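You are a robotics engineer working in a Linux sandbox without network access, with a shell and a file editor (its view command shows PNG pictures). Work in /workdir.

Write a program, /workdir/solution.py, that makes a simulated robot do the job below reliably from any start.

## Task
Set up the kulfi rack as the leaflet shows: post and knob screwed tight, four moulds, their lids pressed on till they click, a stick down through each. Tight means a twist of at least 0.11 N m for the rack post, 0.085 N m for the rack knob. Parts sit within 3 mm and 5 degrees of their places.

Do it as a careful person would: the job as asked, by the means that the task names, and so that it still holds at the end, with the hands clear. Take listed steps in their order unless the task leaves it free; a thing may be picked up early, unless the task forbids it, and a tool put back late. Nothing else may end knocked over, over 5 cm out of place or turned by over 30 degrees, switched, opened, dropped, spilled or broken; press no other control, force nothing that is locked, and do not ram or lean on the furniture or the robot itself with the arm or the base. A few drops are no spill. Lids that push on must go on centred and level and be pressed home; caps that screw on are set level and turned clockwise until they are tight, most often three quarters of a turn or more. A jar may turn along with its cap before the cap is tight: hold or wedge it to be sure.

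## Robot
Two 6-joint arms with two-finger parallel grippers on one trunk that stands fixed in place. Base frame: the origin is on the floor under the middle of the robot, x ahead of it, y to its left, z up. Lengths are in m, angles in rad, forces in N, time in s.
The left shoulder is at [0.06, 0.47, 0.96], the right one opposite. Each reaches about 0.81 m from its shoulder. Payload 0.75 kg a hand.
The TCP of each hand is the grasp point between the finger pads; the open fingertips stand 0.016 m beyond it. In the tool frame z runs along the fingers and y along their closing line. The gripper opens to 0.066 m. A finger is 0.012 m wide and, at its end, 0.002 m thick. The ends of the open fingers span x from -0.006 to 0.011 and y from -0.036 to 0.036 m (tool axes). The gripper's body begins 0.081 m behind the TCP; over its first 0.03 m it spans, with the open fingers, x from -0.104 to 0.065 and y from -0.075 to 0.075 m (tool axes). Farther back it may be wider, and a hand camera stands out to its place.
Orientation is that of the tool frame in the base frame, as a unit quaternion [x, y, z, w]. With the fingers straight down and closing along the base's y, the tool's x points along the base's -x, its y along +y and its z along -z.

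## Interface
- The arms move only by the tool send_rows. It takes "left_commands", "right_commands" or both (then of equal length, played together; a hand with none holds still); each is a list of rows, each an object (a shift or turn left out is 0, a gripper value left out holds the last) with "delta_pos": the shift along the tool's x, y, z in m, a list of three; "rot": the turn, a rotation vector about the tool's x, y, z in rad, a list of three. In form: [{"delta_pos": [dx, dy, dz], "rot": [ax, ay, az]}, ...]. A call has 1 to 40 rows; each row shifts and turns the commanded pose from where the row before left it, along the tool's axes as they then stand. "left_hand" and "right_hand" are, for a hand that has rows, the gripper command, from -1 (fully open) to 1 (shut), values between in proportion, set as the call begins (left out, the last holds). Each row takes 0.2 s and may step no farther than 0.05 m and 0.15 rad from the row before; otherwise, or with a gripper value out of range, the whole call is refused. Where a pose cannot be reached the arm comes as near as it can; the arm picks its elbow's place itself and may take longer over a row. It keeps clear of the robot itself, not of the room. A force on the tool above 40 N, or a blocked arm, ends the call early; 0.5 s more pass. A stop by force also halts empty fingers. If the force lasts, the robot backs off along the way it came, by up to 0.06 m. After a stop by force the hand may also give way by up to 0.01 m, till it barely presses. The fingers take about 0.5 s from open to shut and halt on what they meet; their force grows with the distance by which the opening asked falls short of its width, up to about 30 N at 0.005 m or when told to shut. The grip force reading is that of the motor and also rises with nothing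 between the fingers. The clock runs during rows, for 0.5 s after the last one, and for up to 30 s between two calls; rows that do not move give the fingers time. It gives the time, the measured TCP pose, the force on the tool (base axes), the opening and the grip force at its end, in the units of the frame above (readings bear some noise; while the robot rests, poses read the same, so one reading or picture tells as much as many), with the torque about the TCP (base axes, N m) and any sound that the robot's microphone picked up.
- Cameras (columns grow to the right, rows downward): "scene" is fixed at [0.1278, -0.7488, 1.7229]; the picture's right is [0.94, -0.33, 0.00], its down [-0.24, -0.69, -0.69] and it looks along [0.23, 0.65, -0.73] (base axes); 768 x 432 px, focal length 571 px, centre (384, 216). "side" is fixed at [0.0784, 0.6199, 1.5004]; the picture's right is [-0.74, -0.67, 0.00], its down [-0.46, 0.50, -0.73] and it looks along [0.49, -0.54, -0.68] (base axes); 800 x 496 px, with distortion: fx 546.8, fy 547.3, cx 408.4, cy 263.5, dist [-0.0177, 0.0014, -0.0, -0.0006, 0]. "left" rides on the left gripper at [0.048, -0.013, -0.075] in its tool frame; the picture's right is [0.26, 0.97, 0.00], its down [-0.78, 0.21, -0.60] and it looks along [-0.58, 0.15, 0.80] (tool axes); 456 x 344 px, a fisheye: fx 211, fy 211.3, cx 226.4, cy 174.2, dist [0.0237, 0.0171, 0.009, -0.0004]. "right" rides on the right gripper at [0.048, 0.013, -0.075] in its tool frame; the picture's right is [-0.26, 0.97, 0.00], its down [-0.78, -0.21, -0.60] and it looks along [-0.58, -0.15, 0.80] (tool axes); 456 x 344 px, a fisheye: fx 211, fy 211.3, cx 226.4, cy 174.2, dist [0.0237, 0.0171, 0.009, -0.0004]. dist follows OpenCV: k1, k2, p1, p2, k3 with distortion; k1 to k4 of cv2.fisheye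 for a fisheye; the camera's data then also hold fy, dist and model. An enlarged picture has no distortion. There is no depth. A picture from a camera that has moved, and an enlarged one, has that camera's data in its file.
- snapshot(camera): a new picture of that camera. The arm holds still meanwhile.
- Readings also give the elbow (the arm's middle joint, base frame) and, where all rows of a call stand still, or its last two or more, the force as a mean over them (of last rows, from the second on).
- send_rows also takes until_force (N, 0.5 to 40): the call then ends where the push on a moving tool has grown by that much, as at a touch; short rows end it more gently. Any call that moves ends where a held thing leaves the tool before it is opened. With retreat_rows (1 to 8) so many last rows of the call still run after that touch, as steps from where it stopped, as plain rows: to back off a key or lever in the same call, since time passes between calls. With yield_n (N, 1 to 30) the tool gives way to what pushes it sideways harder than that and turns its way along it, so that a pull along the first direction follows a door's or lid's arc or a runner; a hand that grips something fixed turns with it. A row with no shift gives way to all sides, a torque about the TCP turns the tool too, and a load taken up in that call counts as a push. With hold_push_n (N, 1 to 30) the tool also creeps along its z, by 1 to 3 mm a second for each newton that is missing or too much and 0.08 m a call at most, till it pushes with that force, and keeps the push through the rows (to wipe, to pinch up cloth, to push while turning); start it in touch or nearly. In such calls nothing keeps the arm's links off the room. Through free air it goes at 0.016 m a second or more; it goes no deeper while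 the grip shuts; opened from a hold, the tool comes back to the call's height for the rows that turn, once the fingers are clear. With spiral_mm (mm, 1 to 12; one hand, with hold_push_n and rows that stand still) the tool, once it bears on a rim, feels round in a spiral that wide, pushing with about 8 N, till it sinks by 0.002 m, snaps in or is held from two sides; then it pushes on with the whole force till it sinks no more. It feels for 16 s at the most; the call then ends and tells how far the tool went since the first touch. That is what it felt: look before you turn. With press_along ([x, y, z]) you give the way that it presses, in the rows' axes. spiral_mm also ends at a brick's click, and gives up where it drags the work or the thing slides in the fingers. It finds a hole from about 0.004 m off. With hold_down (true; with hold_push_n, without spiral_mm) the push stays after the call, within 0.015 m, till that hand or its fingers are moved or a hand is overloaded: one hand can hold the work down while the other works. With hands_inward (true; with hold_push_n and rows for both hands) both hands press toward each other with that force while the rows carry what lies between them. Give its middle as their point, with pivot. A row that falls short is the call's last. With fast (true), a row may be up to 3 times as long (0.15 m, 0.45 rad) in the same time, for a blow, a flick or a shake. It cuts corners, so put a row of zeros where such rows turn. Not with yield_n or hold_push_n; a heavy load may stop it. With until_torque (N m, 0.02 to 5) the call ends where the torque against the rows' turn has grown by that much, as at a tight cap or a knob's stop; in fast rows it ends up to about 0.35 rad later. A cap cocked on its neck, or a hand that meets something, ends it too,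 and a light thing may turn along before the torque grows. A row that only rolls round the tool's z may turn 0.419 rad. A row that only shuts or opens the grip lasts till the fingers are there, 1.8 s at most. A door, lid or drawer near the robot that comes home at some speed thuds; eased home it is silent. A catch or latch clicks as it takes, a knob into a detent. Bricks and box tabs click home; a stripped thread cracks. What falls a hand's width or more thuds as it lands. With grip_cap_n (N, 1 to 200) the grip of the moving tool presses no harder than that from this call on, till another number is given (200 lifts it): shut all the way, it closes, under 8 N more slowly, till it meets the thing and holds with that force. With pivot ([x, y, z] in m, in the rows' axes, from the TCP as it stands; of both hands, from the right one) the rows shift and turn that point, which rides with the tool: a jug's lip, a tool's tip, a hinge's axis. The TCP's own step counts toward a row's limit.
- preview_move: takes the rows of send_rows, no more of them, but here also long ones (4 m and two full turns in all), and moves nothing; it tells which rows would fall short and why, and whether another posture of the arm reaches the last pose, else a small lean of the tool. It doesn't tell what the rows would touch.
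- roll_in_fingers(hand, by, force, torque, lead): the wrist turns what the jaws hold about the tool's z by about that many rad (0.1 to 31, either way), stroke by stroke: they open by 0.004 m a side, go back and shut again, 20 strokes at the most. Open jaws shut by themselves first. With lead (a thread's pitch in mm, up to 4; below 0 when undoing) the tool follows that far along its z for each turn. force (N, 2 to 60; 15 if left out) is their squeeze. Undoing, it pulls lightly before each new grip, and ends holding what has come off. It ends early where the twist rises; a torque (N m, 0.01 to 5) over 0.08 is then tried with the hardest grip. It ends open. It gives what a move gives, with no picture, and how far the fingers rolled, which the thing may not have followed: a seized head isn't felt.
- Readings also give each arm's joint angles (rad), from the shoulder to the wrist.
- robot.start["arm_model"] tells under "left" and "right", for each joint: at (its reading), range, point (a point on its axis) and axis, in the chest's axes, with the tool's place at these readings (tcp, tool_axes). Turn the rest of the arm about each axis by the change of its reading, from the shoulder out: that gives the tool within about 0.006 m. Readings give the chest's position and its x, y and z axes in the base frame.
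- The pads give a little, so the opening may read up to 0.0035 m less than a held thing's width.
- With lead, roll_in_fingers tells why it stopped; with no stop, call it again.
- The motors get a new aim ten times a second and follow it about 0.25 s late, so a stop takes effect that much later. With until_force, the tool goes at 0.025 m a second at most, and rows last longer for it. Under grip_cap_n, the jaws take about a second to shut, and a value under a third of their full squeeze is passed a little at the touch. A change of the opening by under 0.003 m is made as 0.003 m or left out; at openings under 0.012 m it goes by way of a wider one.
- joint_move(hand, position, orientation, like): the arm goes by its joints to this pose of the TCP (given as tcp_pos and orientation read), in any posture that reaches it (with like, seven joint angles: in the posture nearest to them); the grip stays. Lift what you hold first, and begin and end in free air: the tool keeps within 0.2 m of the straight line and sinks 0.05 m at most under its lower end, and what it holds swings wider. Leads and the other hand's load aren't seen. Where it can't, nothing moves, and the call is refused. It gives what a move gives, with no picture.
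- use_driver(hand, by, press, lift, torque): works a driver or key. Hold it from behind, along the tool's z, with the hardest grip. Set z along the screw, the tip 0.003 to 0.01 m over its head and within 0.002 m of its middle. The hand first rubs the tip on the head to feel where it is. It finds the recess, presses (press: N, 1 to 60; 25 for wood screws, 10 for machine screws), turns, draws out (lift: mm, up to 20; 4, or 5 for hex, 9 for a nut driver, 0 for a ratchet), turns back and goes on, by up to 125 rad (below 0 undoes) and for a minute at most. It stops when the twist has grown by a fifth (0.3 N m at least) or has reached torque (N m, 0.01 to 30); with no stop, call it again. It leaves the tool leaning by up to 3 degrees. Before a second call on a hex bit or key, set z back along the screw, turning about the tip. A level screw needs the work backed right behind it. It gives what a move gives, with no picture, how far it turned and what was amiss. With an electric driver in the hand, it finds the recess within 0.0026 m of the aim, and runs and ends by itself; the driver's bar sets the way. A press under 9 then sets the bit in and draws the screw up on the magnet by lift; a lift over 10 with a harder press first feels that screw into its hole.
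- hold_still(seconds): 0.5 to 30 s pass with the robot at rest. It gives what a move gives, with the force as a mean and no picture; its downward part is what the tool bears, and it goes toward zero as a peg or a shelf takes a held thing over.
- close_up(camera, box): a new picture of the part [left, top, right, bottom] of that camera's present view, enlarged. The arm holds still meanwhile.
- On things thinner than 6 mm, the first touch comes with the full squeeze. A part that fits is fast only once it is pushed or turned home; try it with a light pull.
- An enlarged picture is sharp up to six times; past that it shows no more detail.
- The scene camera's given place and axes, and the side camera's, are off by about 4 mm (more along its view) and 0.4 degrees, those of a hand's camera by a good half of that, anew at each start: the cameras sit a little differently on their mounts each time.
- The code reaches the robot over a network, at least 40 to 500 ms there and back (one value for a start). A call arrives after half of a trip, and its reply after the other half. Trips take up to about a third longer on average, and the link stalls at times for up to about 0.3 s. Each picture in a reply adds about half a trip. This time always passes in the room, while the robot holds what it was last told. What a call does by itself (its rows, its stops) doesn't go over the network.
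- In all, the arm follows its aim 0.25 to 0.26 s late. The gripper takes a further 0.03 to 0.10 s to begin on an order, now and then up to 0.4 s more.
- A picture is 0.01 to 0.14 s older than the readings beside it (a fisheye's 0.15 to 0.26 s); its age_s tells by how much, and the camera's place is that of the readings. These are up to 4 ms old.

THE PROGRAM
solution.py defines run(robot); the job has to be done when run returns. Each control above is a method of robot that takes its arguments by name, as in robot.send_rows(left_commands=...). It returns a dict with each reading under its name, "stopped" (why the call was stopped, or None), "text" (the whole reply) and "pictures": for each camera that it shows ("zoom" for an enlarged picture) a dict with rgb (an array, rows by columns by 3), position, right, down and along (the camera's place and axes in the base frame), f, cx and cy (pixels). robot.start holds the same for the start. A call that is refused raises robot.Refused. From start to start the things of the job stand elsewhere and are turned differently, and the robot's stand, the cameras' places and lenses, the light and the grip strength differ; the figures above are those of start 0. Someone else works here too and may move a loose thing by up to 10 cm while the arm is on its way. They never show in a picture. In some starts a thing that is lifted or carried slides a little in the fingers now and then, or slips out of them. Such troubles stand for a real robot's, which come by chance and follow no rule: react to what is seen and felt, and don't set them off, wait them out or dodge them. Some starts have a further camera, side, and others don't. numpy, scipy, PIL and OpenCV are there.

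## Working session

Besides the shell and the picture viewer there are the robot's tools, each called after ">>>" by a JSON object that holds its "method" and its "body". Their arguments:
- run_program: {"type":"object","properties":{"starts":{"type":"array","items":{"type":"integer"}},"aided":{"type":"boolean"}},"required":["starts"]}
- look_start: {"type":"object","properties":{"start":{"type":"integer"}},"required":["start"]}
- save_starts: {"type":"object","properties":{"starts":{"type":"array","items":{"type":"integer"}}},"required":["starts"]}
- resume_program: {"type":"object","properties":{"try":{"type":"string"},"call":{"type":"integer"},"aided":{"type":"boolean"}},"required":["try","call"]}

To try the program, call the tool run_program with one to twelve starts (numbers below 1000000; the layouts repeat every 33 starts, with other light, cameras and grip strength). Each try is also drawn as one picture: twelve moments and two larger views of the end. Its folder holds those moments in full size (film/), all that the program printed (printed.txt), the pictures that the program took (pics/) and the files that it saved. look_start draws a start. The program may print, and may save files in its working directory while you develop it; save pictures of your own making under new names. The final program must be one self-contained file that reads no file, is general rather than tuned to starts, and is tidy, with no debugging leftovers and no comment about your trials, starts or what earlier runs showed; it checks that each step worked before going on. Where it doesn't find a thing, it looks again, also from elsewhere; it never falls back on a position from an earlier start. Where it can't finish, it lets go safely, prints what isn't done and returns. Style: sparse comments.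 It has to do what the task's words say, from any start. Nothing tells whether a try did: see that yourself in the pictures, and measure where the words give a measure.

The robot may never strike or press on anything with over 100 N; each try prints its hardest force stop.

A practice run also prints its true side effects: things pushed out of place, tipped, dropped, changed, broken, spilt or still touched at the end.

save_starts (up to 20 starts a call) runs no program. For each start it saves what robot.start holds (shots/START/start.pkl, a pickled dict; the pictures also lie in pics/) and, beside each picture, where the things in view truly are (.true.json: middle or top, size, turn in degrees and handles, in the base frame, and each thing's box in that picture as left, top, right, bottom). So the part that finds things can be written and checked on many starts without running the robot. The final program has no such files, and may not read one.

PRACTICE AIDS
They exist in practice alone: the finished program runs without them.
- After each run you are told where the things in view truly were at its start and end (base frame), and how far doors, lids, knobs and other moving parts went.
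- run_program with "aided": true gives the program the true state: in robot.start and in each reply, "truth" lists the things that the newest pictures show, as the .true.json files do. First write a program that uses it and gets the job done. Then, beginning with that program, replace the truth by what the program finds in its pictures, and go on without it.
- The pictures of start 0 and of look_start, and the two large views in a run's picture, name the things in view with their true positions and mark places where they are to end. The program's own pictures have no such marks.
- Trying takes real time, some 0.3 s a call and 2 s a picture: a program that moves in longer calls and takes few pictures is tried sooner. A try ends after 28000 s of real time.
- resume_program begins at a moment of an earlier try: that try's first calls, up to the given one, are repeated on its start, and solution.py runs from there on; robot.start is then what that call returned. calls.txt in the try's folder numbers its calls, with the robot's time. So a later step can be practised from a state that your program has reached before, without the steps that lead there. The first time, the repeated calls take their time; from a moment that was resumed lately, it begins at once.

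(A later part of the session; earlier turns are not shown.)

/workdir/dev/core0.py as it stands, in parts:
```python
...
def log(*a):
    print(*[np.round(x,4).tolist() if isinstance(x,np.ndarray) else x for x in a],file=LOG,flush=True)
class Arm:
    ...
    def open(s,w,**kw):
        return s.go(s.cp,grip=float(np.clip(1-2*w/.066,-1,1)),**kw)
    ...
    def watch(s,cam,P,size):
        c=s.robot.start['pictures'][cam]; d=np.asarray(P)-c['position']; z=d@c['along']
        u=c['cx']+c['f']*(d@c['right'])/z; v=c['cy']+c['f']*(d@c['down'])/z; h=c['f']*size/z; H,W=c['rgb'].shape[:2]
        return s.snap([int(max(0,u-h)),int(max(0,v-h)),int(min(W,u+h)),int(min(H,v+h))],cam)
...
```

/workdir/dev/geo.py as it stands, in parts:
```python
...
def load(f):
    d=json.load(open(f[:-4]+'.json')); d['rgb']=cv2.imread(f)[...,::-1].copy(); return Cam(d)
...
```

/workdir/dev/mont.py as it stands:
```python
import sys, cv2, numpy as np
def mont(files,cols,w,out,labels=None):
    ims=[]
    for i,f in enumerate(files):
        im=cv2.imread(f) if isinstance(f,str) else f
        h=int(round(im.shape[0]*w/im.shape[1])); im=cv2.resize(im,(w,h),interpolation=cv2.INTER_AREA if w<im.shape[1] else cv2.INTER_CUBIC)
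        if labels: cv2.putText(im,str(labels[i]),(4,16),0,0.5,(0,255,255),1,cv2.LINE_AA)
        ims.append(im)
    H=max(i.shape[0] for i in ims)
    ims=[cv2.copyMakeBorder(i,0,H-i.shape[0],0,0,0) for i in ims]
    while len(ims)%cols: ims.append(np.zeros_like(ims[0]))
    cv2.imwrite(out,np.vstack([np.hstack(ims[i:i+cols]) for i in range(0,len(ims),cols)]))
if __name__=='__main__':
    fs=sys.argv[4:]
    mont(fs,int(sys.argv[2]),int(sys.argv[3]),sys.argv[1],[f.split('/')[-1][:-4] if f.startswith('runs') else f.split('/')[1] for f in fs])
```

```bash
cd /workdir
cat > dev/vis.py <<'E'
import numpy as np
import cv2
from scipy.ndimage import gaussian_filter1d, maximum_filter1d
from scipy.spatial import ConvexHull
from scipy.spatial.transform import Rotation

X, Y, Z = np.eye(3)


def unit(v):
    v = np.asarray(v, float)
    return v / (np.linalg.norm(v, axis=-1, keepdims=True) + 1e-12)


def rot(v):
    return Rotation.from_rotvec(v).as_matrix()


def rotvec(R):
    return Rotation.from_matrix(R).as_rotvec()


def swing(a, b):
    """The shortest turn that takes direction a to direction b."""
    n = np.cross(unit(a), unit(b))
    return rot(unit(n) * np.arctan2(np.linalg.norm(n), unit(a) @ unit(b)))


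class Pose:
    def __init__(self, p=(0, 0, 0), R=np.eye(3)):
        self.p, self.R = np.array(p, float), np.array(R, float)

    def __matmul__(self, other):
        if isinstance(other, Pose):
            return Pose(self @ other.p, self.R @ other.R)
        return np.asarray(other, float) @ self.R.T + self.p

    @property
    def inv(self):
        return Pose(-self.p @ self.R, self.R.T)

    @property
    def z(self):
        return self.R[:, 2]

    def shifted(self, d):
        return Pose(self.p + d, self.R)

    def twisted(self, t):
        return Pose(self.p + t[:3], rot(t[3:]) @ self.R)

    def twist_to(self, other):
        return np.r_[other.p - self.p, rotvec(other.R @ self.R.T)]

    def toward(self, other, share):
        return self.twisted(share * self.twist_to(other))


# ---------------------------------------------------------------- shapes

OTHER, GREEN, STEEL, WOOD, PINK, BLACK = range(6)
# log(R/G), log(B/G) and weighted log brightness, all against the green board
TINT = np.array([[.2, .1, 0], [0, 0, 0], [.17, .17, 0], [.42, -.2, 0], [.75, .4, 0], [.15, .17, -.45]])


def ring(z, r, at=(0, 0)):
    a = np.linspace(0, 2 * np.pi, int(np.clip(r * 6000, 24, 130)), endpoint=False)
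    return (np.c_[at[0] + r * np.cos(a), at[1] + r * np.sin(a), 0 * a + z],
            np.c_[-np.sin(a), np.cos(a), 0 * a])


def segment(a, b):
    n = int(np.clip(np.linalg.norm(b - a) / .001, 3, 200))
    return a + (b - a) * ((np.arange(n) + .5) / n)[:, None], np.tile(unit(b - a), (n, 1))


def joined(lines):
    return [np.vstack(part) for part in zip(*lines)]


class Cone:
    """A frustum along z."""

    def __init__(self, stuff, z0, z1, r0, r1=None, at=(0, 0)):
        self.stuff, self.z0, self.z1, self.r0, self.r1 = stuff, z0, z1, r0, r1 or r0
        self.at, self.slope = np.array([*at, 0]), (self.r1 - r0) / (z1 - z0)
        self.rims = [ring(z0, r0, at), ring(z1, self.r1, at)]
        self.centre, self.radius = self.at + Z * (z0 + z1) / 2, np.hypot((z1 - z0) / 2, max(r0, self.r1))

    def edges(self, eye):
        e = eye - self.at
        c = (self.r0 + self.slope * (e[2] - self.z0)) / (np.hypot(e[0], e[1]) + 1e-9)
        lines = list(self.rims)
        for side in (-1, 1) if abs(c) < 1 else ():
            a = np.arctan2(e[1], e[0]) + side * np.arccos(c)
            u = np.array([np.cos(a), np.sin(a), 0])
            lines.append(segment(self.at + u * self.r0 + Z * self.z0, self.at + u * self.r1 + Z * self.z1))
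        return joined(lines)

    def hit(self, eye, d):
        e = eye - self.at
        ta, tb = (self.z0 - e[2]) / d[:, 2], (self.z1 - e[2]) / d[:, 2]
        t0, t1 = np.maximum(np.minimum(ta, tb), 0), np.maximum(ta, tb)
        r, dr = self.r0 + self.slope * (e[2] - self.z0), self.slope * d[:, 2]
        a, b, c = (d[:, :2] ** 2).sum(1) - dr ** 2, d[:, :2] @ e[:2] - r * dr, e[:2] @ e[:2] - r * r
        disc = b * b - a * c
        t = (-b - np.sqrt(np.abs(disc))) / a
        t = np.where((disc > 0) & (t > t0), t, np.inf)
        t = np.where((a * t0 + 2 * b) * t0 + c < 0, t0, t)
        return np.where(t < t1, t, np.inf)

    def gap(self, P):
        P = P - self.at
        z = np.clip(P[:, 2], self.z0, self.z1)
        out = np.c_[np.hypot(P[:, 0], P[:, 1]) - self.r0 - self.slope * (z - self.z0),
                    np.maximum(self.z0 - P[:, 2], P[:, 2] - self.z1)]
        return np.linalg.norm(np.maximum(out, 0), axis=1) + np.minimum(out.max(1), 0)


class Hull:
    """A convex solid; with holes, a thin plate in the xy plane."""

    def __init__(self, stuff, points, holes=(), bore=0.):
        self.stuff, self.holes, self.bore = stuff, np.array(holes).reshape(-1, 2), bore
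        hull = ConvexHull(points)
        self.planes, P = np.unique(hull.equations.round(7), axis=0), hull.points
        lines = []
        for i, near in enumerate(hull.neighbors):
            for k, j in enumerate(near):
                if j > i and hull.equations[i, :3] @ hull.equations[j, :3] < .98:
                    lines.append(segment(*P[np.delete(hull.simplices[i], k)]))
        lines += [ring(z, bore, at) for at in self.holes for z in (P[:, 2].min(), P[:, 2].max())]
        self.lines, self.centre = joined(lines), (P.min(0) + P.max(0)) / 2
        self.radius = np.linalg.norm(P - self.centre, axis=1).max()

    def edges(self, eye):
        return self.lines

    def hit(self, eye, d):
        rate = d @ self.planes[:, :3].T + 1e-12
        t = -(self.planes[:, :3] @ eye + self.planes[:, 3]) / rate
        t0, t1 = np.where(rate < 0, t, 0).max(1), np.where(rate > 0, t, np.inf).min(1)
        solid = (t0 < t1) & (t1 > 0)
        for at in self.holes:
            solid &= np.maximum(*(np.linalg.norm(eye[:2] + s[:, None] * d[:, :2] - at, axis=1)
                                  for s in (t0, t1))) > self.bore
        return np.where(solid, t0, np.inf)

    def gap(self, P):
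        gap = (P @ self.planes[:, :3].T + self.planes[:, 3]).max(1)
        for at in self.holes:
            gap = np.maximum(gap, self.bore - np.linalg.norm(P[:, :2] - at, axis=1))
        return gap


def box(stuff, xs, ys, zs, **holes):
    return Hull(stuff, [(x, y, z) for x in xs for y in ys for z in zs], **holes)


class Body:
    def __init__(self, name, pieces, pose, traced=True):
        self.name, self.pieces, self.pose, self.traced = name, pieces, pose, traced


def cast(bodies, eye, rays):
    """Distance, material and body index of what each ray meets first."""
    far, stuff, which = np.full(len(rays), 9.), np.full(len(rays), OTHER), np.full(len(rays), -1)
    for i, body in enumerate(bodies):
        e, d = body.pose.inv @ eye, rays @ body.pose.R + 1e-12
        for piece in body.pieces:
            c = piece.centre - e
            near = np.flatnonzero(c @ c - (d @ c) ** 2 < piece.radius ** 2)
            if len(near):
                t = piece.hit(e, d[near])
                first = t < far[near]
                near = near[first]
                far[near], stuff[near], which[near] = t[first], piece.stuff, i
    return far, stuff, which


# ---------------------------------------------------------------- pictures

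class View:
    def __init__(self, pic):
        axes = np.array([pic['right'], pic['down'], pic['along']], float).T
        self.read = Pose(pic['position'], Rotation.from_matrix(axes).as_matrix())
        self.f = np.array([pic['f'], pic.get('fy', pic['f'])])
        self.c = np.array([pic['cx'], pic['cy']]) - .5
        self.fisheye = pic.get('model') == 'fisheye'
        k = np.array(pic.get('dist', np.zeros(4)), float)
        self.k = np.r_[k[3::-1] if self.fisheye else k[1::-1], 1]
        self.rgb = cv2.GaussianBlur(np.asarray(pic['rgb'], np.float32), (0, 0), .6)
        self.size = np.array(self.rgb.shape[1::-1])
        L = np.log(self.rgb + 10)
        self.tint = np.dstack([L[..., 0] - L[..., 1], L[..., 2] - L[..., 1], .3 * L[..., 1]])
        greenish = (self.tint[..., :2].max(2) < -.04) & (self.tint[..., 1] > -.45) & (self.rgb[..., 1] > 70)
        self.board = np.median(self.tint[greenish], 0) if greenish.sum() > 200 else np.array([-.1, -.2, 1.55])

    def px(self, Q):
        """Pixels of points given in the camera's frame."""
        r = np.hypot(Q[..., 0], Q[..., 1]) + 1e-12
        t = np.arctan2(r, Q[..., 2])
        t = np.minimum(t, 1.7) if self.fisheye else np.tan(np.minimum(t, 1.2))
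        return Q[..., :2] * (t * np.polyval(self.k, t * t) / r)[..., None] * self.f + self.c

    def rays(self, uv):
        n = (np.asarray(uv, float) - self.c) / self.f
        t = d = np.hypot(n[..., 0], n[..., 1]) + 1e-12
        for _ in range(10):
            t = .4 * t + .6 * d / np.polyval(self.k, t * t)
        t = t if self.fisheye else np.arctan(t)
        return np.concatenate([n * (np.sin(t) / d)[..., None], np.cos(t)[..., None]], -1)

    def shows(self, uv, margin=2):
        inside = ((uv >= margin) & (uv < self.size - 1 - margin)).all(-1)
        return inside & (np.linalg.norm(uv - self.c, axis=-1) < 236) if self.fisheye else inside

    def sample(self, image, uv):
        return cv2.remap(image, uv.astype(np.float32), None, cv2.INTER_CUBIC, borderMode=cv2.BORDER_REPLICATE)


class Outline:
    """The visible outlines of some bodies in one view, and the picture's edges across them."""
    STEP = .5

    def __init__(self, view, camera, bodies, traced, reach):
        eye, found = camera.p, []
        for i in traced:
            body = bodies[i]
            P, T = joined([piece.edges(body.pose.inv @ eye) for piece in body.pieces])
            found.append((body.pose @ P, T @ body.pose.R.T, np.full((len(P), 1), i)))
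        P, T, owner = joined(found)
        Q = camera.inv @ P
        uv = view.px(Q)
        keep = np.flatnonzero(view.shows(uv, 4))
        keep = keep[cast(bodies, eye, unit(P[keep] - eye))[0] > np.linalg.norm(Q[keep], axis=1) - .001]
        along = view.px(Q[keep] + 1e-5 * T[keep] @ camera.R) - uv[keep]
        normal = unit(along)[:, ::-1] * [1, -1]
        (da, a, ia), (db, b, ib) = (cast(bodies, eye, view.rays(uv[keep] + s * normal) @ camera.R.T) for s in (-.4, .4))
        outline = ((ia != ib) | (a != b) | (np.abs(da - db) > .005)) & ~((a == BLACK) & (b == BLACK))
        chosen = np.flatnonzero(outline)
        chosen = chosen[np.unique((uv[keep][chosen] // 3) @ [1, 4096], return_index=True)[1]]
        keep, normal = keep[chosen], normal[chosen]
        a, b = (cast(bodies, eye, view.rays(uv[keep] + s * normal) @ camera.R.T)[1] for s in (-2, 2))
        clear = (a == BLACK) | (b == BLACK)
        clear = ~clear | np.array([bodies[i].pieces[0].stuff == BLACK for i in owner[keep, 0]], bool)
        keep, normal, a, b = keep[clear], normal[clear], a[clear], b[clear]
        self.P, self.owner, self.uv, self.normal = P[keep], owner[keep, 0], uv[keep], normal
        # pixels across the outline for each metre that a point moves
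        self.gain = np.stack([((view.px(Q[keep] + 1e-6 * e) - self.uv) * normal).sum(1) for e in camera.R], 1) * 1e6
        self.offsets = np.arange(-reach - 2, reach + 2.1, self.STEP)
        if not len(keep):
            self.score = self.place = np.zeros((0, len(self.offsets)))
            return
        grid = self.uv[:, None] + self.offsets[:, None] * normal[:, None]
        side = normal[:, None, ::-1] * [1, -1]
        rgb, tint = (sum(view.sample(image, grid + s * side) for s in (-1, 0, 1)) / 3 for image in (view.rgb, view.tint))
        slope = np.linalg.norm(np.gradient(rgb, self.STEP, axis=1), axis=2)
        before, after = np.roll(slope, 1, 1), np.roll(slope, -1, 1)
        peak = (slope > before) & (slope >= after) & view.shows(grid)
        peak[:, :4] = peak[:, -4:] = False
        self.place = self.offsets + np.where(peak, self.STEP * .5 * (before - after) / (before + after - 2 * slope - 1e-6), 0)
        expected = TINT[a] - TINT[b]
        match = ((np.roll(tint, 4, 1) - np.roll(tint, -4, 1)) @ expected[..., None])[..., 0]
        match = np.clip(1.4 * match / ((expected ** 2).sum(1)[:, None] + 1e-9), 0, 1)
        match[(a == b) | (a == OTHER) | (b == OTHER)] = .5
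        strength = slope / (rgb.mean(2) + 40)
        self.score = peak * match * strength ** 2 / (strength ** 2 + .05 ** 2)


class Fit:
    """Refines poses against the edges in pictures taken from one place.

    free maps the camera (a Body without pieces) and any bodies to matrices whose columns
    are the twists of one standard deviation; riders move along with the camera.
    """

    def __init__(self, views, camera, bodies, free, traced, riders=()):
        self.views, self.camera, self.bodies, self.free = views, camera, bodies, free
        self.traced = [i for i, body in enumerate(bodies) if body in traced]
        self.riders = {body: camera.pose.inv @ body.pose for body in riders}
        self.origin = {body: body.pose for body in free}
        ends = np.cumsum([0] + [A.shape[1] for A in free.values()])
        self.span = {body: slice(*ends[i:i + 2]) for i, body in enumerate(free)}
        self.x, self.cov = np.zeros(ends[-1]), np.eye(ends[-1])
        self.search()
        for reach, blurs in ((7, (3, 2, 1.5)), (4, (1.5, 1, .8)), (3, (.9, .7, .6))):
            self.trace(reach)
            self.settle(blurs)

    def place(self, x):
        self.x = x
        for body, A in self.free.items():
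            body.pose = self.origin[body].twisted(A @ x[self.span[body]])
        for body, offset in self.riders.items():
            body.pose = self.camera.pose @ offset

    def trace(self, reach):
        found = [Outline(view, self.camera.pose, self.bodies, self.traced, reach) for view in self.views]
        self.outlines, self.offsets = found, found[0].offsets
        P, gain, self.owner, self.score, self.where = (
            np.concatenate([getattr(o, key) for o in found]) for key in ('P', 'gain', 'owner', 'score', 'place'))
        self.J = np.zeros((len(P), len(self.x)))
        for body, A in self.free.items():
            sign = -np.ones(len(P)) if body is self.camera else self.owner == self.bodies.index(body)
            self.J[:, self.span[body]] = sign[:, None] * np.c_[gain, np.cross(P - body.pose.p, gain)] @ A

    def search(self):
        self.trace(1)
        if len(self.J) < 8:
            return
        spread = np.percentile(np.linalg.norm(self.J, axis=1), 80)
        if spread < 1.2:
            return
        self.trace(int(min(3.5 * spread + 3, 60)))
        pick = np.arange(0, len(self.J), 1 + len(self.J) // 400)
        J, rng = self.J[pick], np.random.default_rng(0)
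        mean, cov = np.zeros(len(self.x)), 1.5 * np.eye(len(self.x))
        for blur in np.geomspace(max(spread / 3, 1.5), 1.5, 5) / Outline.STEP:
            field = gaussian_filter1d(maximum_filter1d(self.score[pick], 2 * int(blur) + 1, axis=1), blur / 2, axis=1)
            field[:, [0, -1]] = field.mean(1, keepdims=True)
            tries = rng.multivariate_normal(mean, cov, 1500)
            cell = np.clip((tries @ J.T - self.offsets[0]) / Outline.STEP + .5, 0, len(self.offsets) - 1).astype(int)
            worth = field[np.arange(len(J)), cell].mean(1) - .004 * (tries ** 2).sum(1)
            best = tries[np.argsort(-worth)[:40]]
            mean, cov = best[:12].mean(0), 1.5 * np.atleast_2d(np.cov(best.T)) + 1e-6 * np.eye(len(mean))
        self.place(mean)

    def settle(self, blurs):
        step = np.zeros(len(self.x))
        for blur in np.repeat(blurs, 3):
            miss = self.where - (self.J @ step)[:, None]
            w = self.score ** 2 * np.exp(-.5 * (miss / blur) ** 2)
            miss = (w * miss).sum(1) / (w.sum(1) + 1e-12)
            weight = w.sum(1) / (w.sum(1) + .08)
            Jw = self.J.T * weight / (1.6 * blur) ** 2
            self.cov = np.linalg.inv(Jw @ self.J + np.eye(len(step)))
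            step = step + self.cov @ (Jw @ miss - self.x - step)
        self.miss, self.weight = miss, weight
        self.place(self.x + step)

    def seen(self, body):
        """How many outline points of the body are in view, and the share that the pictures bear out."""
        mine = self.weight[self.owner == self.bodies.index(body)]
        return len(mine), mine.mean() if len(mine) else 0.

    def covariance(self, body):
        A, s = self.free[body], self.span[body]
        return A @ self.cov[s, s] @ A.T
E
cat > dev/mdl.py <<'E'
BOARD_TOP = .742
PLATE = .0965
HOLES = [(i * .038, j * .038) for i in (-1, 1) for j in (-1, 1)]
RACK = ([box(STEEL, (-.072, .072), (-.072, .072), (PLATE - .002, PLATE), holes=HOLES, bore=.0215),
         box(STEEL, (-.072, .072), (-.072, .072), (0, .006)), Cone(STEEL, PLATE, PLATE + .008, .0025)]
        + [Cone(STEEL, .006, PLATE - .002, .003, at=(i * .066, j * .066)) for i in (-1, 1) for j in (-1, 1)])
POST = [Cone(STEEL, 0, .072, .007), Cone(STEEL, .072, .1, .011), Cone(STEEL, .1, .109, .0025)]
KNOB = [Cone(BLACK, 0, .013, .009), Cone(BLACK, .013, .027, .018)]
MOULD = [Cone(STEEL, -.084, 0, .008, .021), Cone(STEEL, 0, .002, .026), Cone(STEEL, .002, .013, .0225)]
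LID = [Cone(PINK, 0, .014, .025), Cone(PINK, .014, .022, .007)]
STICK = [Cone(WOOD, 0, .135, .0025)]
BOARD = [box(GREEN, (-.18, .18), (-.43, .43), (-.012, 0))]
BLOCKS = [box(WOOD, (-.131, -.099), (.184, .216), (0, .03)), box(WOOD, (.095, .125), (-.3025, -.1625), (0, .04))]
TABLE = [box(WOOD, (-.2, .42), (-.85, .45), (-.04, -.012))]


def finger(side, opening):
    corners = [(-2, -1, 17), (11, -1, 17), (-2, 3, 17), (11, 3, 17), (22, 6, -36), (22, 18, -36), (28, 5, -50),
               (28, 26, -50), (28, 5, -80), (28, 26, -80), (-28, 5, -56), (-28, 26, -56), (-28, 5, -80), (-28, 26, -80)]
    return Hull(BLACK, [(x / 1000, side * (y / 1000 + opening / 2), z / 1000) for x, y, z in corners])
E
cat > dev/dbg.py <<'E'
import sys,pickle,json,glob; sys.path.insert(0,'/workdir/dev')
exec(open('/workdir/dev/vis.py').read()); exec(open('/workdir/dev/mdl.py').read())
from mont import mont
np.set_printoptions(suppress=True,linewidth=200)
def things(start):
    th={}
    for f in glob.glob(f'/workdir/shots/{start%33}/pics/*.true.json'):
        for t in json.load(open(f))['things']: th[(t['name'],tuple(t['centre']))]=t
    return list(th.values())
def world(start):
    T=things(start); B=[t for t in T if t['name']=='green parts board'][0]['centre']; B=Pose([B[0],B[1],.742])
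    W=[Body('board',BOARD,B),Body('table',TABLE,B,False),Body('blocks',BLOCKS,B)]
    for t in T:
        c=np.array(t['centre']); n=t['name']
        if n=='kulfi rack': W.append(Body('rack',RACK,Pose([c[0],c[1],.742])))
        if n=='rack post': W.append(Body('post',POST,Pose([c[0],c[1],.742])))
        if n=='rack knob': W.append(Body('knob',KNOB,Pose([c[0],c[1],.742])))
        if n=='bamboo stick': W.append(Body('stick',STICK,Pose([c[0],c[1],.742])))
        if n=='kulfi mould': W.append(Body('mould',MOULD,Pose(c+[.0355,0,0],swing(Z,X))))
        if n=='mould lid':
            R=rot(Y*np.radians(t['tilt'])); W.append(Body('lid',LID,Pose(c-.011*R[:,2],R)))
    return W
def mount(start,name):
    m=start['arm_model'][name]; T=Pose(np.array(m['tcp'])+start['chest position'],Rotation.from_matrix(np.array(m['tool_axes']).T).as_matrix())
    return T.inv@View(start['pictures'][name]).read
def draw(fit,k=2,vi=0):
    v=fit.views[vi]; o=fit.outlines[vi]; n0=sum(len(x.P) for x in fit.outlines[:vi])
    im=cv2.resize(np.clip(v.rgb,0,255).astype(np.uint8)[...,::-1],None,fx=k,fy=k,interpolation=cv2.INTER_CUBIC)
    for u,w in zip((o.uv+.5)*k-.5,fit.weight[n0:]): cv2.circle(im,(int(u[0]*16),int(u[1]*16)),14,(255,0,0) if w>.5 else (0,0,255),-1,cv2.LINE_AA,4)
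    return im
E
cat > dev/t6.py <<'E'
exec(open('/workdir/dev/dbg.py').read())
import time
out=[];ims=[]
for s in (0,5,12):
    D=pickle.load(open(f'runs/006_start{s}/rec.pkl','rb')); W=world(s)
    for i,r in enumerate(D['rec']):
        if r['zoom'] or r['op']<.06: continue
        t0=time.time(); v=View(r['pic']); M=mount(D['start'],r['arm']); cam=Body('cam',[],v.read)
        hand=Body('hand',[finger(-1,r['op']),finger(1,r['op'])],v.read@M.inv)
        f=Fit([v],cam,W+[hand],{cam:np.diag([.008]*3+[.035]*3)},[b for b in W if b.traced],[hand])
        e=(v.read@M.inv).twist_to(cam.pose@M.inv); sd=np.sqrt(np.diag(f.covariance(cam)))
        if i%6==0: print(s,i,r['arm'],(e[:3]*1000).round(1),np.degrees(e[3:]).round(2),'sd',(sd[:3]*1000).round(1),np.degrees(sd[3:]).round(2),len(f.weight),f.weight.mean().round(2),round(time.time()-t0,2))
        out.append(dict(s=s,i=i,arm=r['arm'],q=r['q'],read=(v.read.p,v.read.R),true=(cam.pose.p,cam.pose.R),cov=f.covariance(cam),w=f.weight.mean(),model=D['start']['arm_model'][r['arm']],F=r['F'],T=r['T']))
        if (s,i) in((0,0),(0,34),(5,3),(12,30)): ims.append(draw(f))
pickle.dump(out,open('out/err.pkl','wb')); mont(ims,2,912,'out/m1.png'); print(np.round([o['w'] for o in out],2))
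E
python3 dev/t6.py
```

```text
0 0 left [-1.6  0.3  1.6] [-0.95 -0.92  0.57] sd [0.3 0.4 0.2] [0.06 0.07 0.04] 713 0.61 0.22
0 6 left [1.5 0.7 3.9] [-0.81 -0.46  1.79] sd [0.4 0.3 0.4] [0.06 0.07 0.05] 698 0.7 0.27
0 12 left [-2.  -1.4  1. ] [-1.24  0.21 -0.21] sd [0.4 0.4 0.5] [0.04 0.08 0.05] 875 0.6 0.27
0 24 right [-4.1  0.2  2.7] [-0.6  -3.86  2.31] sd [0.4 0.3 0.4] [0.06 0.07 0.05] 752 0.55 0.24
0 30 right [-2.2  0.   1.1] [-0.63 -3.92  1.9 ] sd [0.5 0.4 0.5] [0.07 0.08 0.06] 760 0.57 0.24
0 36 right [-4.8  3.5  2.7] [ 0.05 -2.62  3.38] sd [0.3 0.3 0.3] [0.04 0.07 0.03] 997 0.62 0.26
5 0 left [ 4.3 -1.3 -0.5] [-0.1  -0.37 -0.72] sd [0.4 0.5 0.2] [0.07 0.09 0.08] 647 0.51 0.2
5 6 left [ 1.4 -4.1  2.2] [ 0.27 -0.48 -0.48] sd [0.5 0.3 0.5] [0.07 0.07 0.05] 712 0.62 0.25
5 12 left [-0.3 -4.9 -0.5] [ 0.2  -0.57 -0.39] sd [0.5 0.4 0.5] [0.06 0.08 0.06] 764 0.58 0.25
5 24 right [-0.5  7.2  0.5] [-0.33 -2.57 -1.98] sd [0.3 0.2 0.2] [0.03 0.08 0.04] 838 0.65 0.24
5 30 right [-0.8  6.   1.3] [-0.73 -1.71 -1.21] sd [0.5 0.4 0.3] [0.05 0.09 0.05] 789 0.68 0.24
5 36 right [-0.7  3.3 -0.2] [-1.44 -2.33 -2.1 ] sd [0.3 0.2 0.2] [0.04 0.06 0.04] 825 0.69 0.25
12 0 left [-2.2 -5.6  3.4] [-1.28 -1.49 -0.8 ] sd [0.4 0.4 0.2] [0.06 0.08 0.05] 695 0.53 0.2
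12 6 left [-2.  -6.1  2.9] [-1.16 -1.6  -0.56] sd [0.4 0.4 0.3] [0.05 0.09 0.05] 716 0.49 0.22
12 12 left [-4.  -1.2  4.6] [-0.78 -1.22  0.8 ] sd [0.4 0.3 0.4] [0.06 0.08 0.05] 591 0.73 0.19
12 24 right [-3.1  9.  -0.8] [ 3.88  0.37 -4.59] sd [0.4 0.3 0.3] [0.05 0.07 0.05] 787 0.62 0.25
12 30 right [1.5 6.8 2.1] [ 4.63  0.06 -3.79] sd [0.4 0.3 0.4] [0.06 0.08 0.03] 920 0.66 0.25
12 36 right [-4.1  4.3 -4. ] [ 5.11  2.76 -1.71] sd [0.4 0.4 0.4] [0.04 0.08 0.05] 725 0.67 0.21
[0.61 0.64 0.57 0.63 0.63 0.68 0.7  0.6  0.66 0.64 0.6  0.67 0.6  0.76 0.62 0.7  0.69 0.55 0.6  0.5  0.55 0.6  0.58 0.57 0.68 0.55 0.6  0.66 0.52 0.62 0.63 0.59 0.65 0.7  0.51 0.55 0.5  0.69 0.6
 0.59 0.62 0.67 0.5  0.54 0.62 0.56 0.58 0.52 0.71 0.56 0.55 0.65 0.6  0.65 0.66 0.59 0.62 0.68 0.67 0.63 0.74 0.59 0.75 0.69 0.63 0.68 0.61 0.72 0.53 0.58 0.49 0.68 0.65 0.68 0.49 0.59 0.66 0.6
 0.61 0.58 0.73 0.56 0.68 0.66 0.57 0.62 0.58 0.62 0.68 0.65 0.61 0.66 0.59 0.69 0.7  0.7  0.68 0.67 0.63 0.59 0.68 0.64]<string>:141: RuntimeWarning: divide by zero encountered in divide
```

View /workdir/out/m1.png

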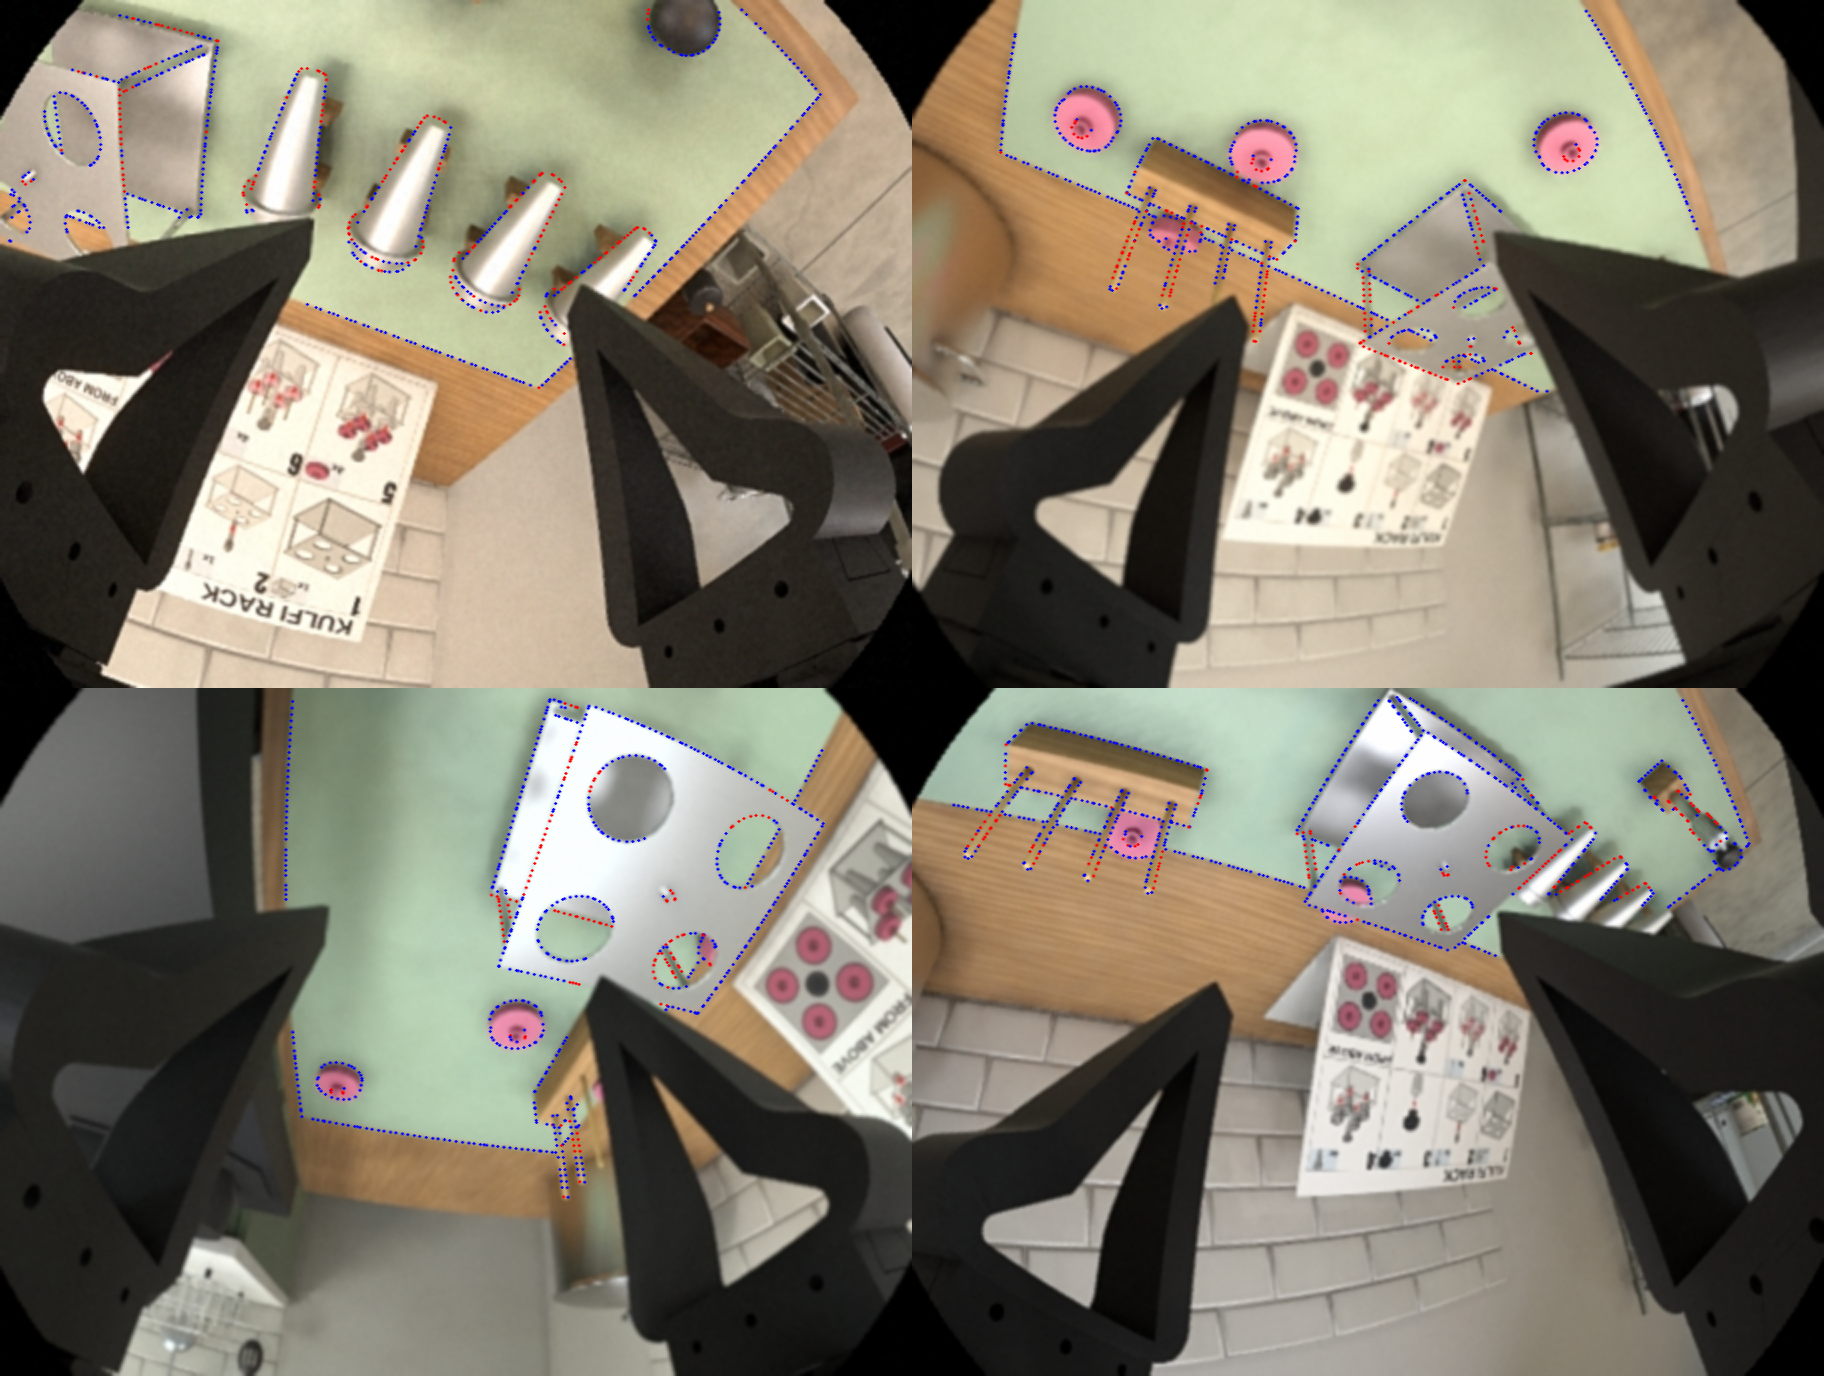

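```bash
cd /workdir; cat > dev/t7.py <<'E'
exec(open('/workdir/dev/dbg.py').read())
out=pickle.load(open('out/err.pkl','rb'))
def fk(m,q):
    T=Pose([0,0,.96]); ax=[];pt=[]
    for j in (0,1,3,4,5,6):
        a=unit(m['axis'][j]); p=np.array(m['point'][j]); ax.append(T.R@a); pt.append(T@p)
        R=rot(a*(q[j]-m['at'][j])); T=T@Pose(p-R@p,R)
    return T@Pose(m['tcp'],np.array(m['tool_axes']).T),np.array(ax),np.array(pt)
for s in(0,5,12):
  for arm in('left','right'):
    O=[o for o in out if o['s']==s and o['arm']==arm]; M=mount(pickle.load(open(f'runs/006_start{s}/rec.pkl','rb'))['start'],arm)
    for mode in ('off','off+mount','+grav','+lin','+grav+fric'):
        A=[];b=[];fe=[]
        for o in O:
            T,ax,pt=fk(o['model'],o['q']); rd=Pose(*o['read'])@M.inv; tr=Pose(*o['true'])@M.inv; fe.append(T.twist_to(rd))
            J=np.c_[np.cross(ax,rd.p-pt),ax].T
            cols=[J*.05]
            if mode!='off': cols.append(np.block([[rd.R*.003,np.zeros((3,3))],[np.zeros((3,3)),rd.R*.004]]))
            com=[(.8,(pt[1]+pt[2])/2,1),(.7,pt[3],2),(.75,rd@np.array([-.02,0,-.1]),5)]
            tau=np.array([sum(np.cross(c-pt[j],[0,0,-9.81*m])@ax[j] for m,c,l in com if l>=j) for j in range(6)])
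            if 'grav' in mode: cols+= [J*tau*np.array([0,.003,.005,.02,.02,.02])]; cols+=[J*np.tanh(tau/.05)*.005]
            if 'lin' in mode: qq=np.delete(o['q'],2); cols+=[J*np.sin(qq)*.02,J*np.cos(qq)*.02]
            if 'fric' in mode: cols+=[J*np.tanh(J.T@np.r_[o['F'],o['T']]/.1)*.005]
            A.append(np.hstack(cols)); b.append(rd.twist_to(tr))
        W=np.array([1/.0007]*3+[1/.002]*3); A=np.array(A); b=np.array(b)
        def sol(ix):
            a=(A[ix]*W[:,None]).reshape(-1,A.shape[2]); return np.linalg.solve(a.T@a+np.eye(a.shape[1]),a.T@(b[ix]*W).ravel())
        x=sol(np.arange(len(O))); loo=np.array([b[i]-A[i]@sol(np.delete(np.arange(len(O)),i)) for i in range(len(O))])
        print(s,arm,mode.ljust(10),'loo',(loo[:,:3].std(0)*1000).round(1),np.degrees(loo[:,3:].std(0)).round(2),'off',np.degrees(x[:6]*.05).round(1),(x[6:9]*3).round(1) if mode!='off' else '',x[12:].round(1) if mode=='+grav' else '')
    print('fk err',(np.std(fe,0)*1000).round(1))
E
python3 dev/t7.py
```

```text
0 left off        loo [1.2 1.3 1.2] [0.18 0.14 0.18] off [-0.  -0.6  0.7  0.1 -1.4  0.7]  
0 left off+mount  loo [1.  1.2 1. ] [0.17 0.14 0.16] off [ 0.1 -0.4  0.7  0.3 -1.4  0.7] [-0.7  1.5 -1. ] 
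0 left +grav      loo [1.  1.2 0.8] [0.18 0.16 0.15] off [ 0.1 -0.8 -0.   0.3 -1.4  0.7] [ 0.   1.5 -0.2] [ 0.   0.3  0.6 -0.1 -0.  -0.1  0.  -0.  -0.  -0.3 -0.2 -0.6]
0 left +lin       loo [1.  1.  0.9] [0.17 0.19 0.16] off [ 0.   0.3  0.3  0.  -0.9  0.8] [-0.4  1.5  0.4] 
0 left +grav+fric loo [0.9 1.1 0.9] [0.19 0.16 0.15] off [ 0.1 -0.7  0.1  0.3 -1.4  0.7] [ 0.   1.6 -0.4] 
fk err [0.5 0.6 0.4 2.5 2.2 1.9]
0 right off        loo [1.3 2.3 1.5] [0.23 0.25 0.28] off [ 0.9 -1.2  1.6 -1.1 -2.5 -2.3]  
0 right off+mount  loo [0.7 1.8 1.2] [0.24 0.16 0.17] off [ 0.8 -0.7  0.7 -0.8 -2.1 -2.5] [ 3.8  1.3 -0.4] 
0 right +grav      loo [0.6 1.9 0.8] [0.25 0.13 0.15] off [ 0.8 -1.2  0.3 -0.8 -2.  -2.4] [ 3.3  1.2 -0.3] [ 0.   0.4  0.5  0.9 -0.3  0.2  0.  -0.   0.  -0.4 -0.1  0.7]
0 right +lin       loo [0.9 1.8 0.9] [0.2  0.2  0.16] off [ 2.7 -1.4  1.4 -1.9 -1.4 -2.4] [ 3.   0.8 -0. ] 
0 right +grav+fric loo [0.7 1.9 0.8] [0.25 0.14 0.17] off [ 0.8 -1.1  1.  -0.8 -2.  -2.4] [ 3.   1.2 -0.3] 
fk err [0.5 0.6 0.6 3.8 2.4 3. ]
5 left off        loo [2.3 1.2 1.2] [0.17 0.16 0.19] off [ 0.2  0.5 -0.7 -0.3  0.  -0.3]  
5 left off+mount  loo [1.  0.7 1. ] [0.13 0.16 0.16] off [ 0.1 -0.   0.  -0.3 -0.2 -0.4] [-3.4 -1.8  1.5] 
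5 left +grav      loo [0.9 0.8 1. ] [0.11 0.18 0.15] off [ 0.1 -0.2 -0.7 -0.3 -0.2 -0.4] [-2.9 -1.7  2. ] [ 0.   0.1  0.6 -0.2  0.1  0.   0.  -0.  -0.  -0.1 -0.1  0. ]
5 left +lin       loo [0.9 0.7 1.1] [0.1  0.18 0.13] off [-0.1  0.6 -0.4 -0.5  0.2 -0.3] [-2.9 -1.6  2.7] 
5 left +grav+fric loo [0.9 0.8 1.1] [0.11 0.18 0.15] off [ 0.1 -0.3 -0.7 -0.3 -0.2 -0.4] [-2.8 -1.6  2.1] 
fk err [0.7 0.6 0.4 2.4 3.6 1.7]
5 right off        loo [1.2 1.4 1.1] [0.24 0.23 0.18] off [ 1.5  0.2 -0.1 -2.9 -0.7  3.8]  
5 right off+mount  loo [0.9 0.9 0.7] [0.18 0.11 0.09] off [ 1.1  0.3 -0.4 -2.6 -0.7  3.2] [ 1.6  3.3 -0.1] 
5 right +grav      loo [1.  0.8 0.7] [0.19 0.13 0.09] off [ 1.1  0.4 -0.6 -2.6 -0.6  3.2] [ 1.4  3.3 -0.4] [ 0.  -0.1  0.2  0.2 -0.1  0.1  0.   0.  -0.   0.   0.   0.4]
5 right +lin       loo [0.8 0.9 0.8] [0.17 0.14 0.11] off [ 2.3 -0.2 -0.4 -3.2 -0.2  3.3] [ 1.7  3.  -0.3] 
5 right +grav+fric loo [1.  0.9 0.9] [0.2  0.13 0.09] off [ 1.1  0.4 -0.8 -2.6 -0.6  3.3] [ 1.4  3.3 -0.2] 
fk err [0.7 0.6 0.5 2.4 2.9 2. ]
12 left off        loo [1.2 2.1 1.9] [0.21 0.2  0.23] off [ 0.8 -1.   1.3 -0.5 -2.   0.4]  
12 left off+mount  loo [1.  1.3 1.4] [0.16 0.18 0.16] off [ 0.5 -0.7  1.2 -0.4 -2.3  0.1] [ 0.1 -3.2 -3.6] 
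12 left +grav      loo [0.9 1.3 1.1] [0.14 0.2  0.15] off [ 0.5 -1.3  0.8 -0.4 -2.3  0.1] [ 0.8 -3.1 -2.7] [ 0.   0.4  0.5 -0.2  0.1 -0.   0.  -0.   0.  -0.3 -0.1 -0.1]
12 left +lin       loo [0.9 1.2 1.3] [0.12 0.22 0.12] off [-0.1 -0.6  1.1 -0.9 -1.6 -0. ] [ 0.6 -3.  -1.4] 
12 left +grav+fric loo [0.8 1.3 1.2] [0.14 0.2  0.17] off [ 0.5 -1.2  0.7 -0.4 -2.3  0.1] [ 0.8 -3.1 -2.8] 
fk err [0.7 0.7 0.5 1.4 2.5 1.9]
12 right off        loo [2.2 1.8 1.7] [0.16 0.26 0.24] off [-0.3 -0.5  0.8  3.3 -2.6  2.7]  
12 right off+mount  loo [0.9 1.5 1.4] [0.15 0.13 0.1 ] off [-0.5 -1.   0.8  3.1 -2.1  2.6] [-0.8  1.4  4.6] 
12 right +grav      loo [1.  1.5 0.9] [0.18 0.14 0.1 ] off [-0.5 -1.5  0.6  3.1 -2.   2.6] [-0.9  1.4  4.8] [ 0.   0.5  0.2  0.4  0.   0.   0.  -0.1  0.  -0.2 -0.4  0.1]
12 right +lin       loo [0.8 1.  0.8] [0.18 0.14 0.16] off [ 0.8 -0.3  1.   2.6 -2.7  2.9] [-1.7  1.3  5.3] 
12 right +grav+fric loo [0.9 1.5 1. ] [0.17 0.16 0.09] off [-0.5 -1.4  0.8  3.1 -2.   2.6] [-0.8  1.4  4.9] 
fk err [0.7 1.  0.4 2.7 2.8 2.4]
```

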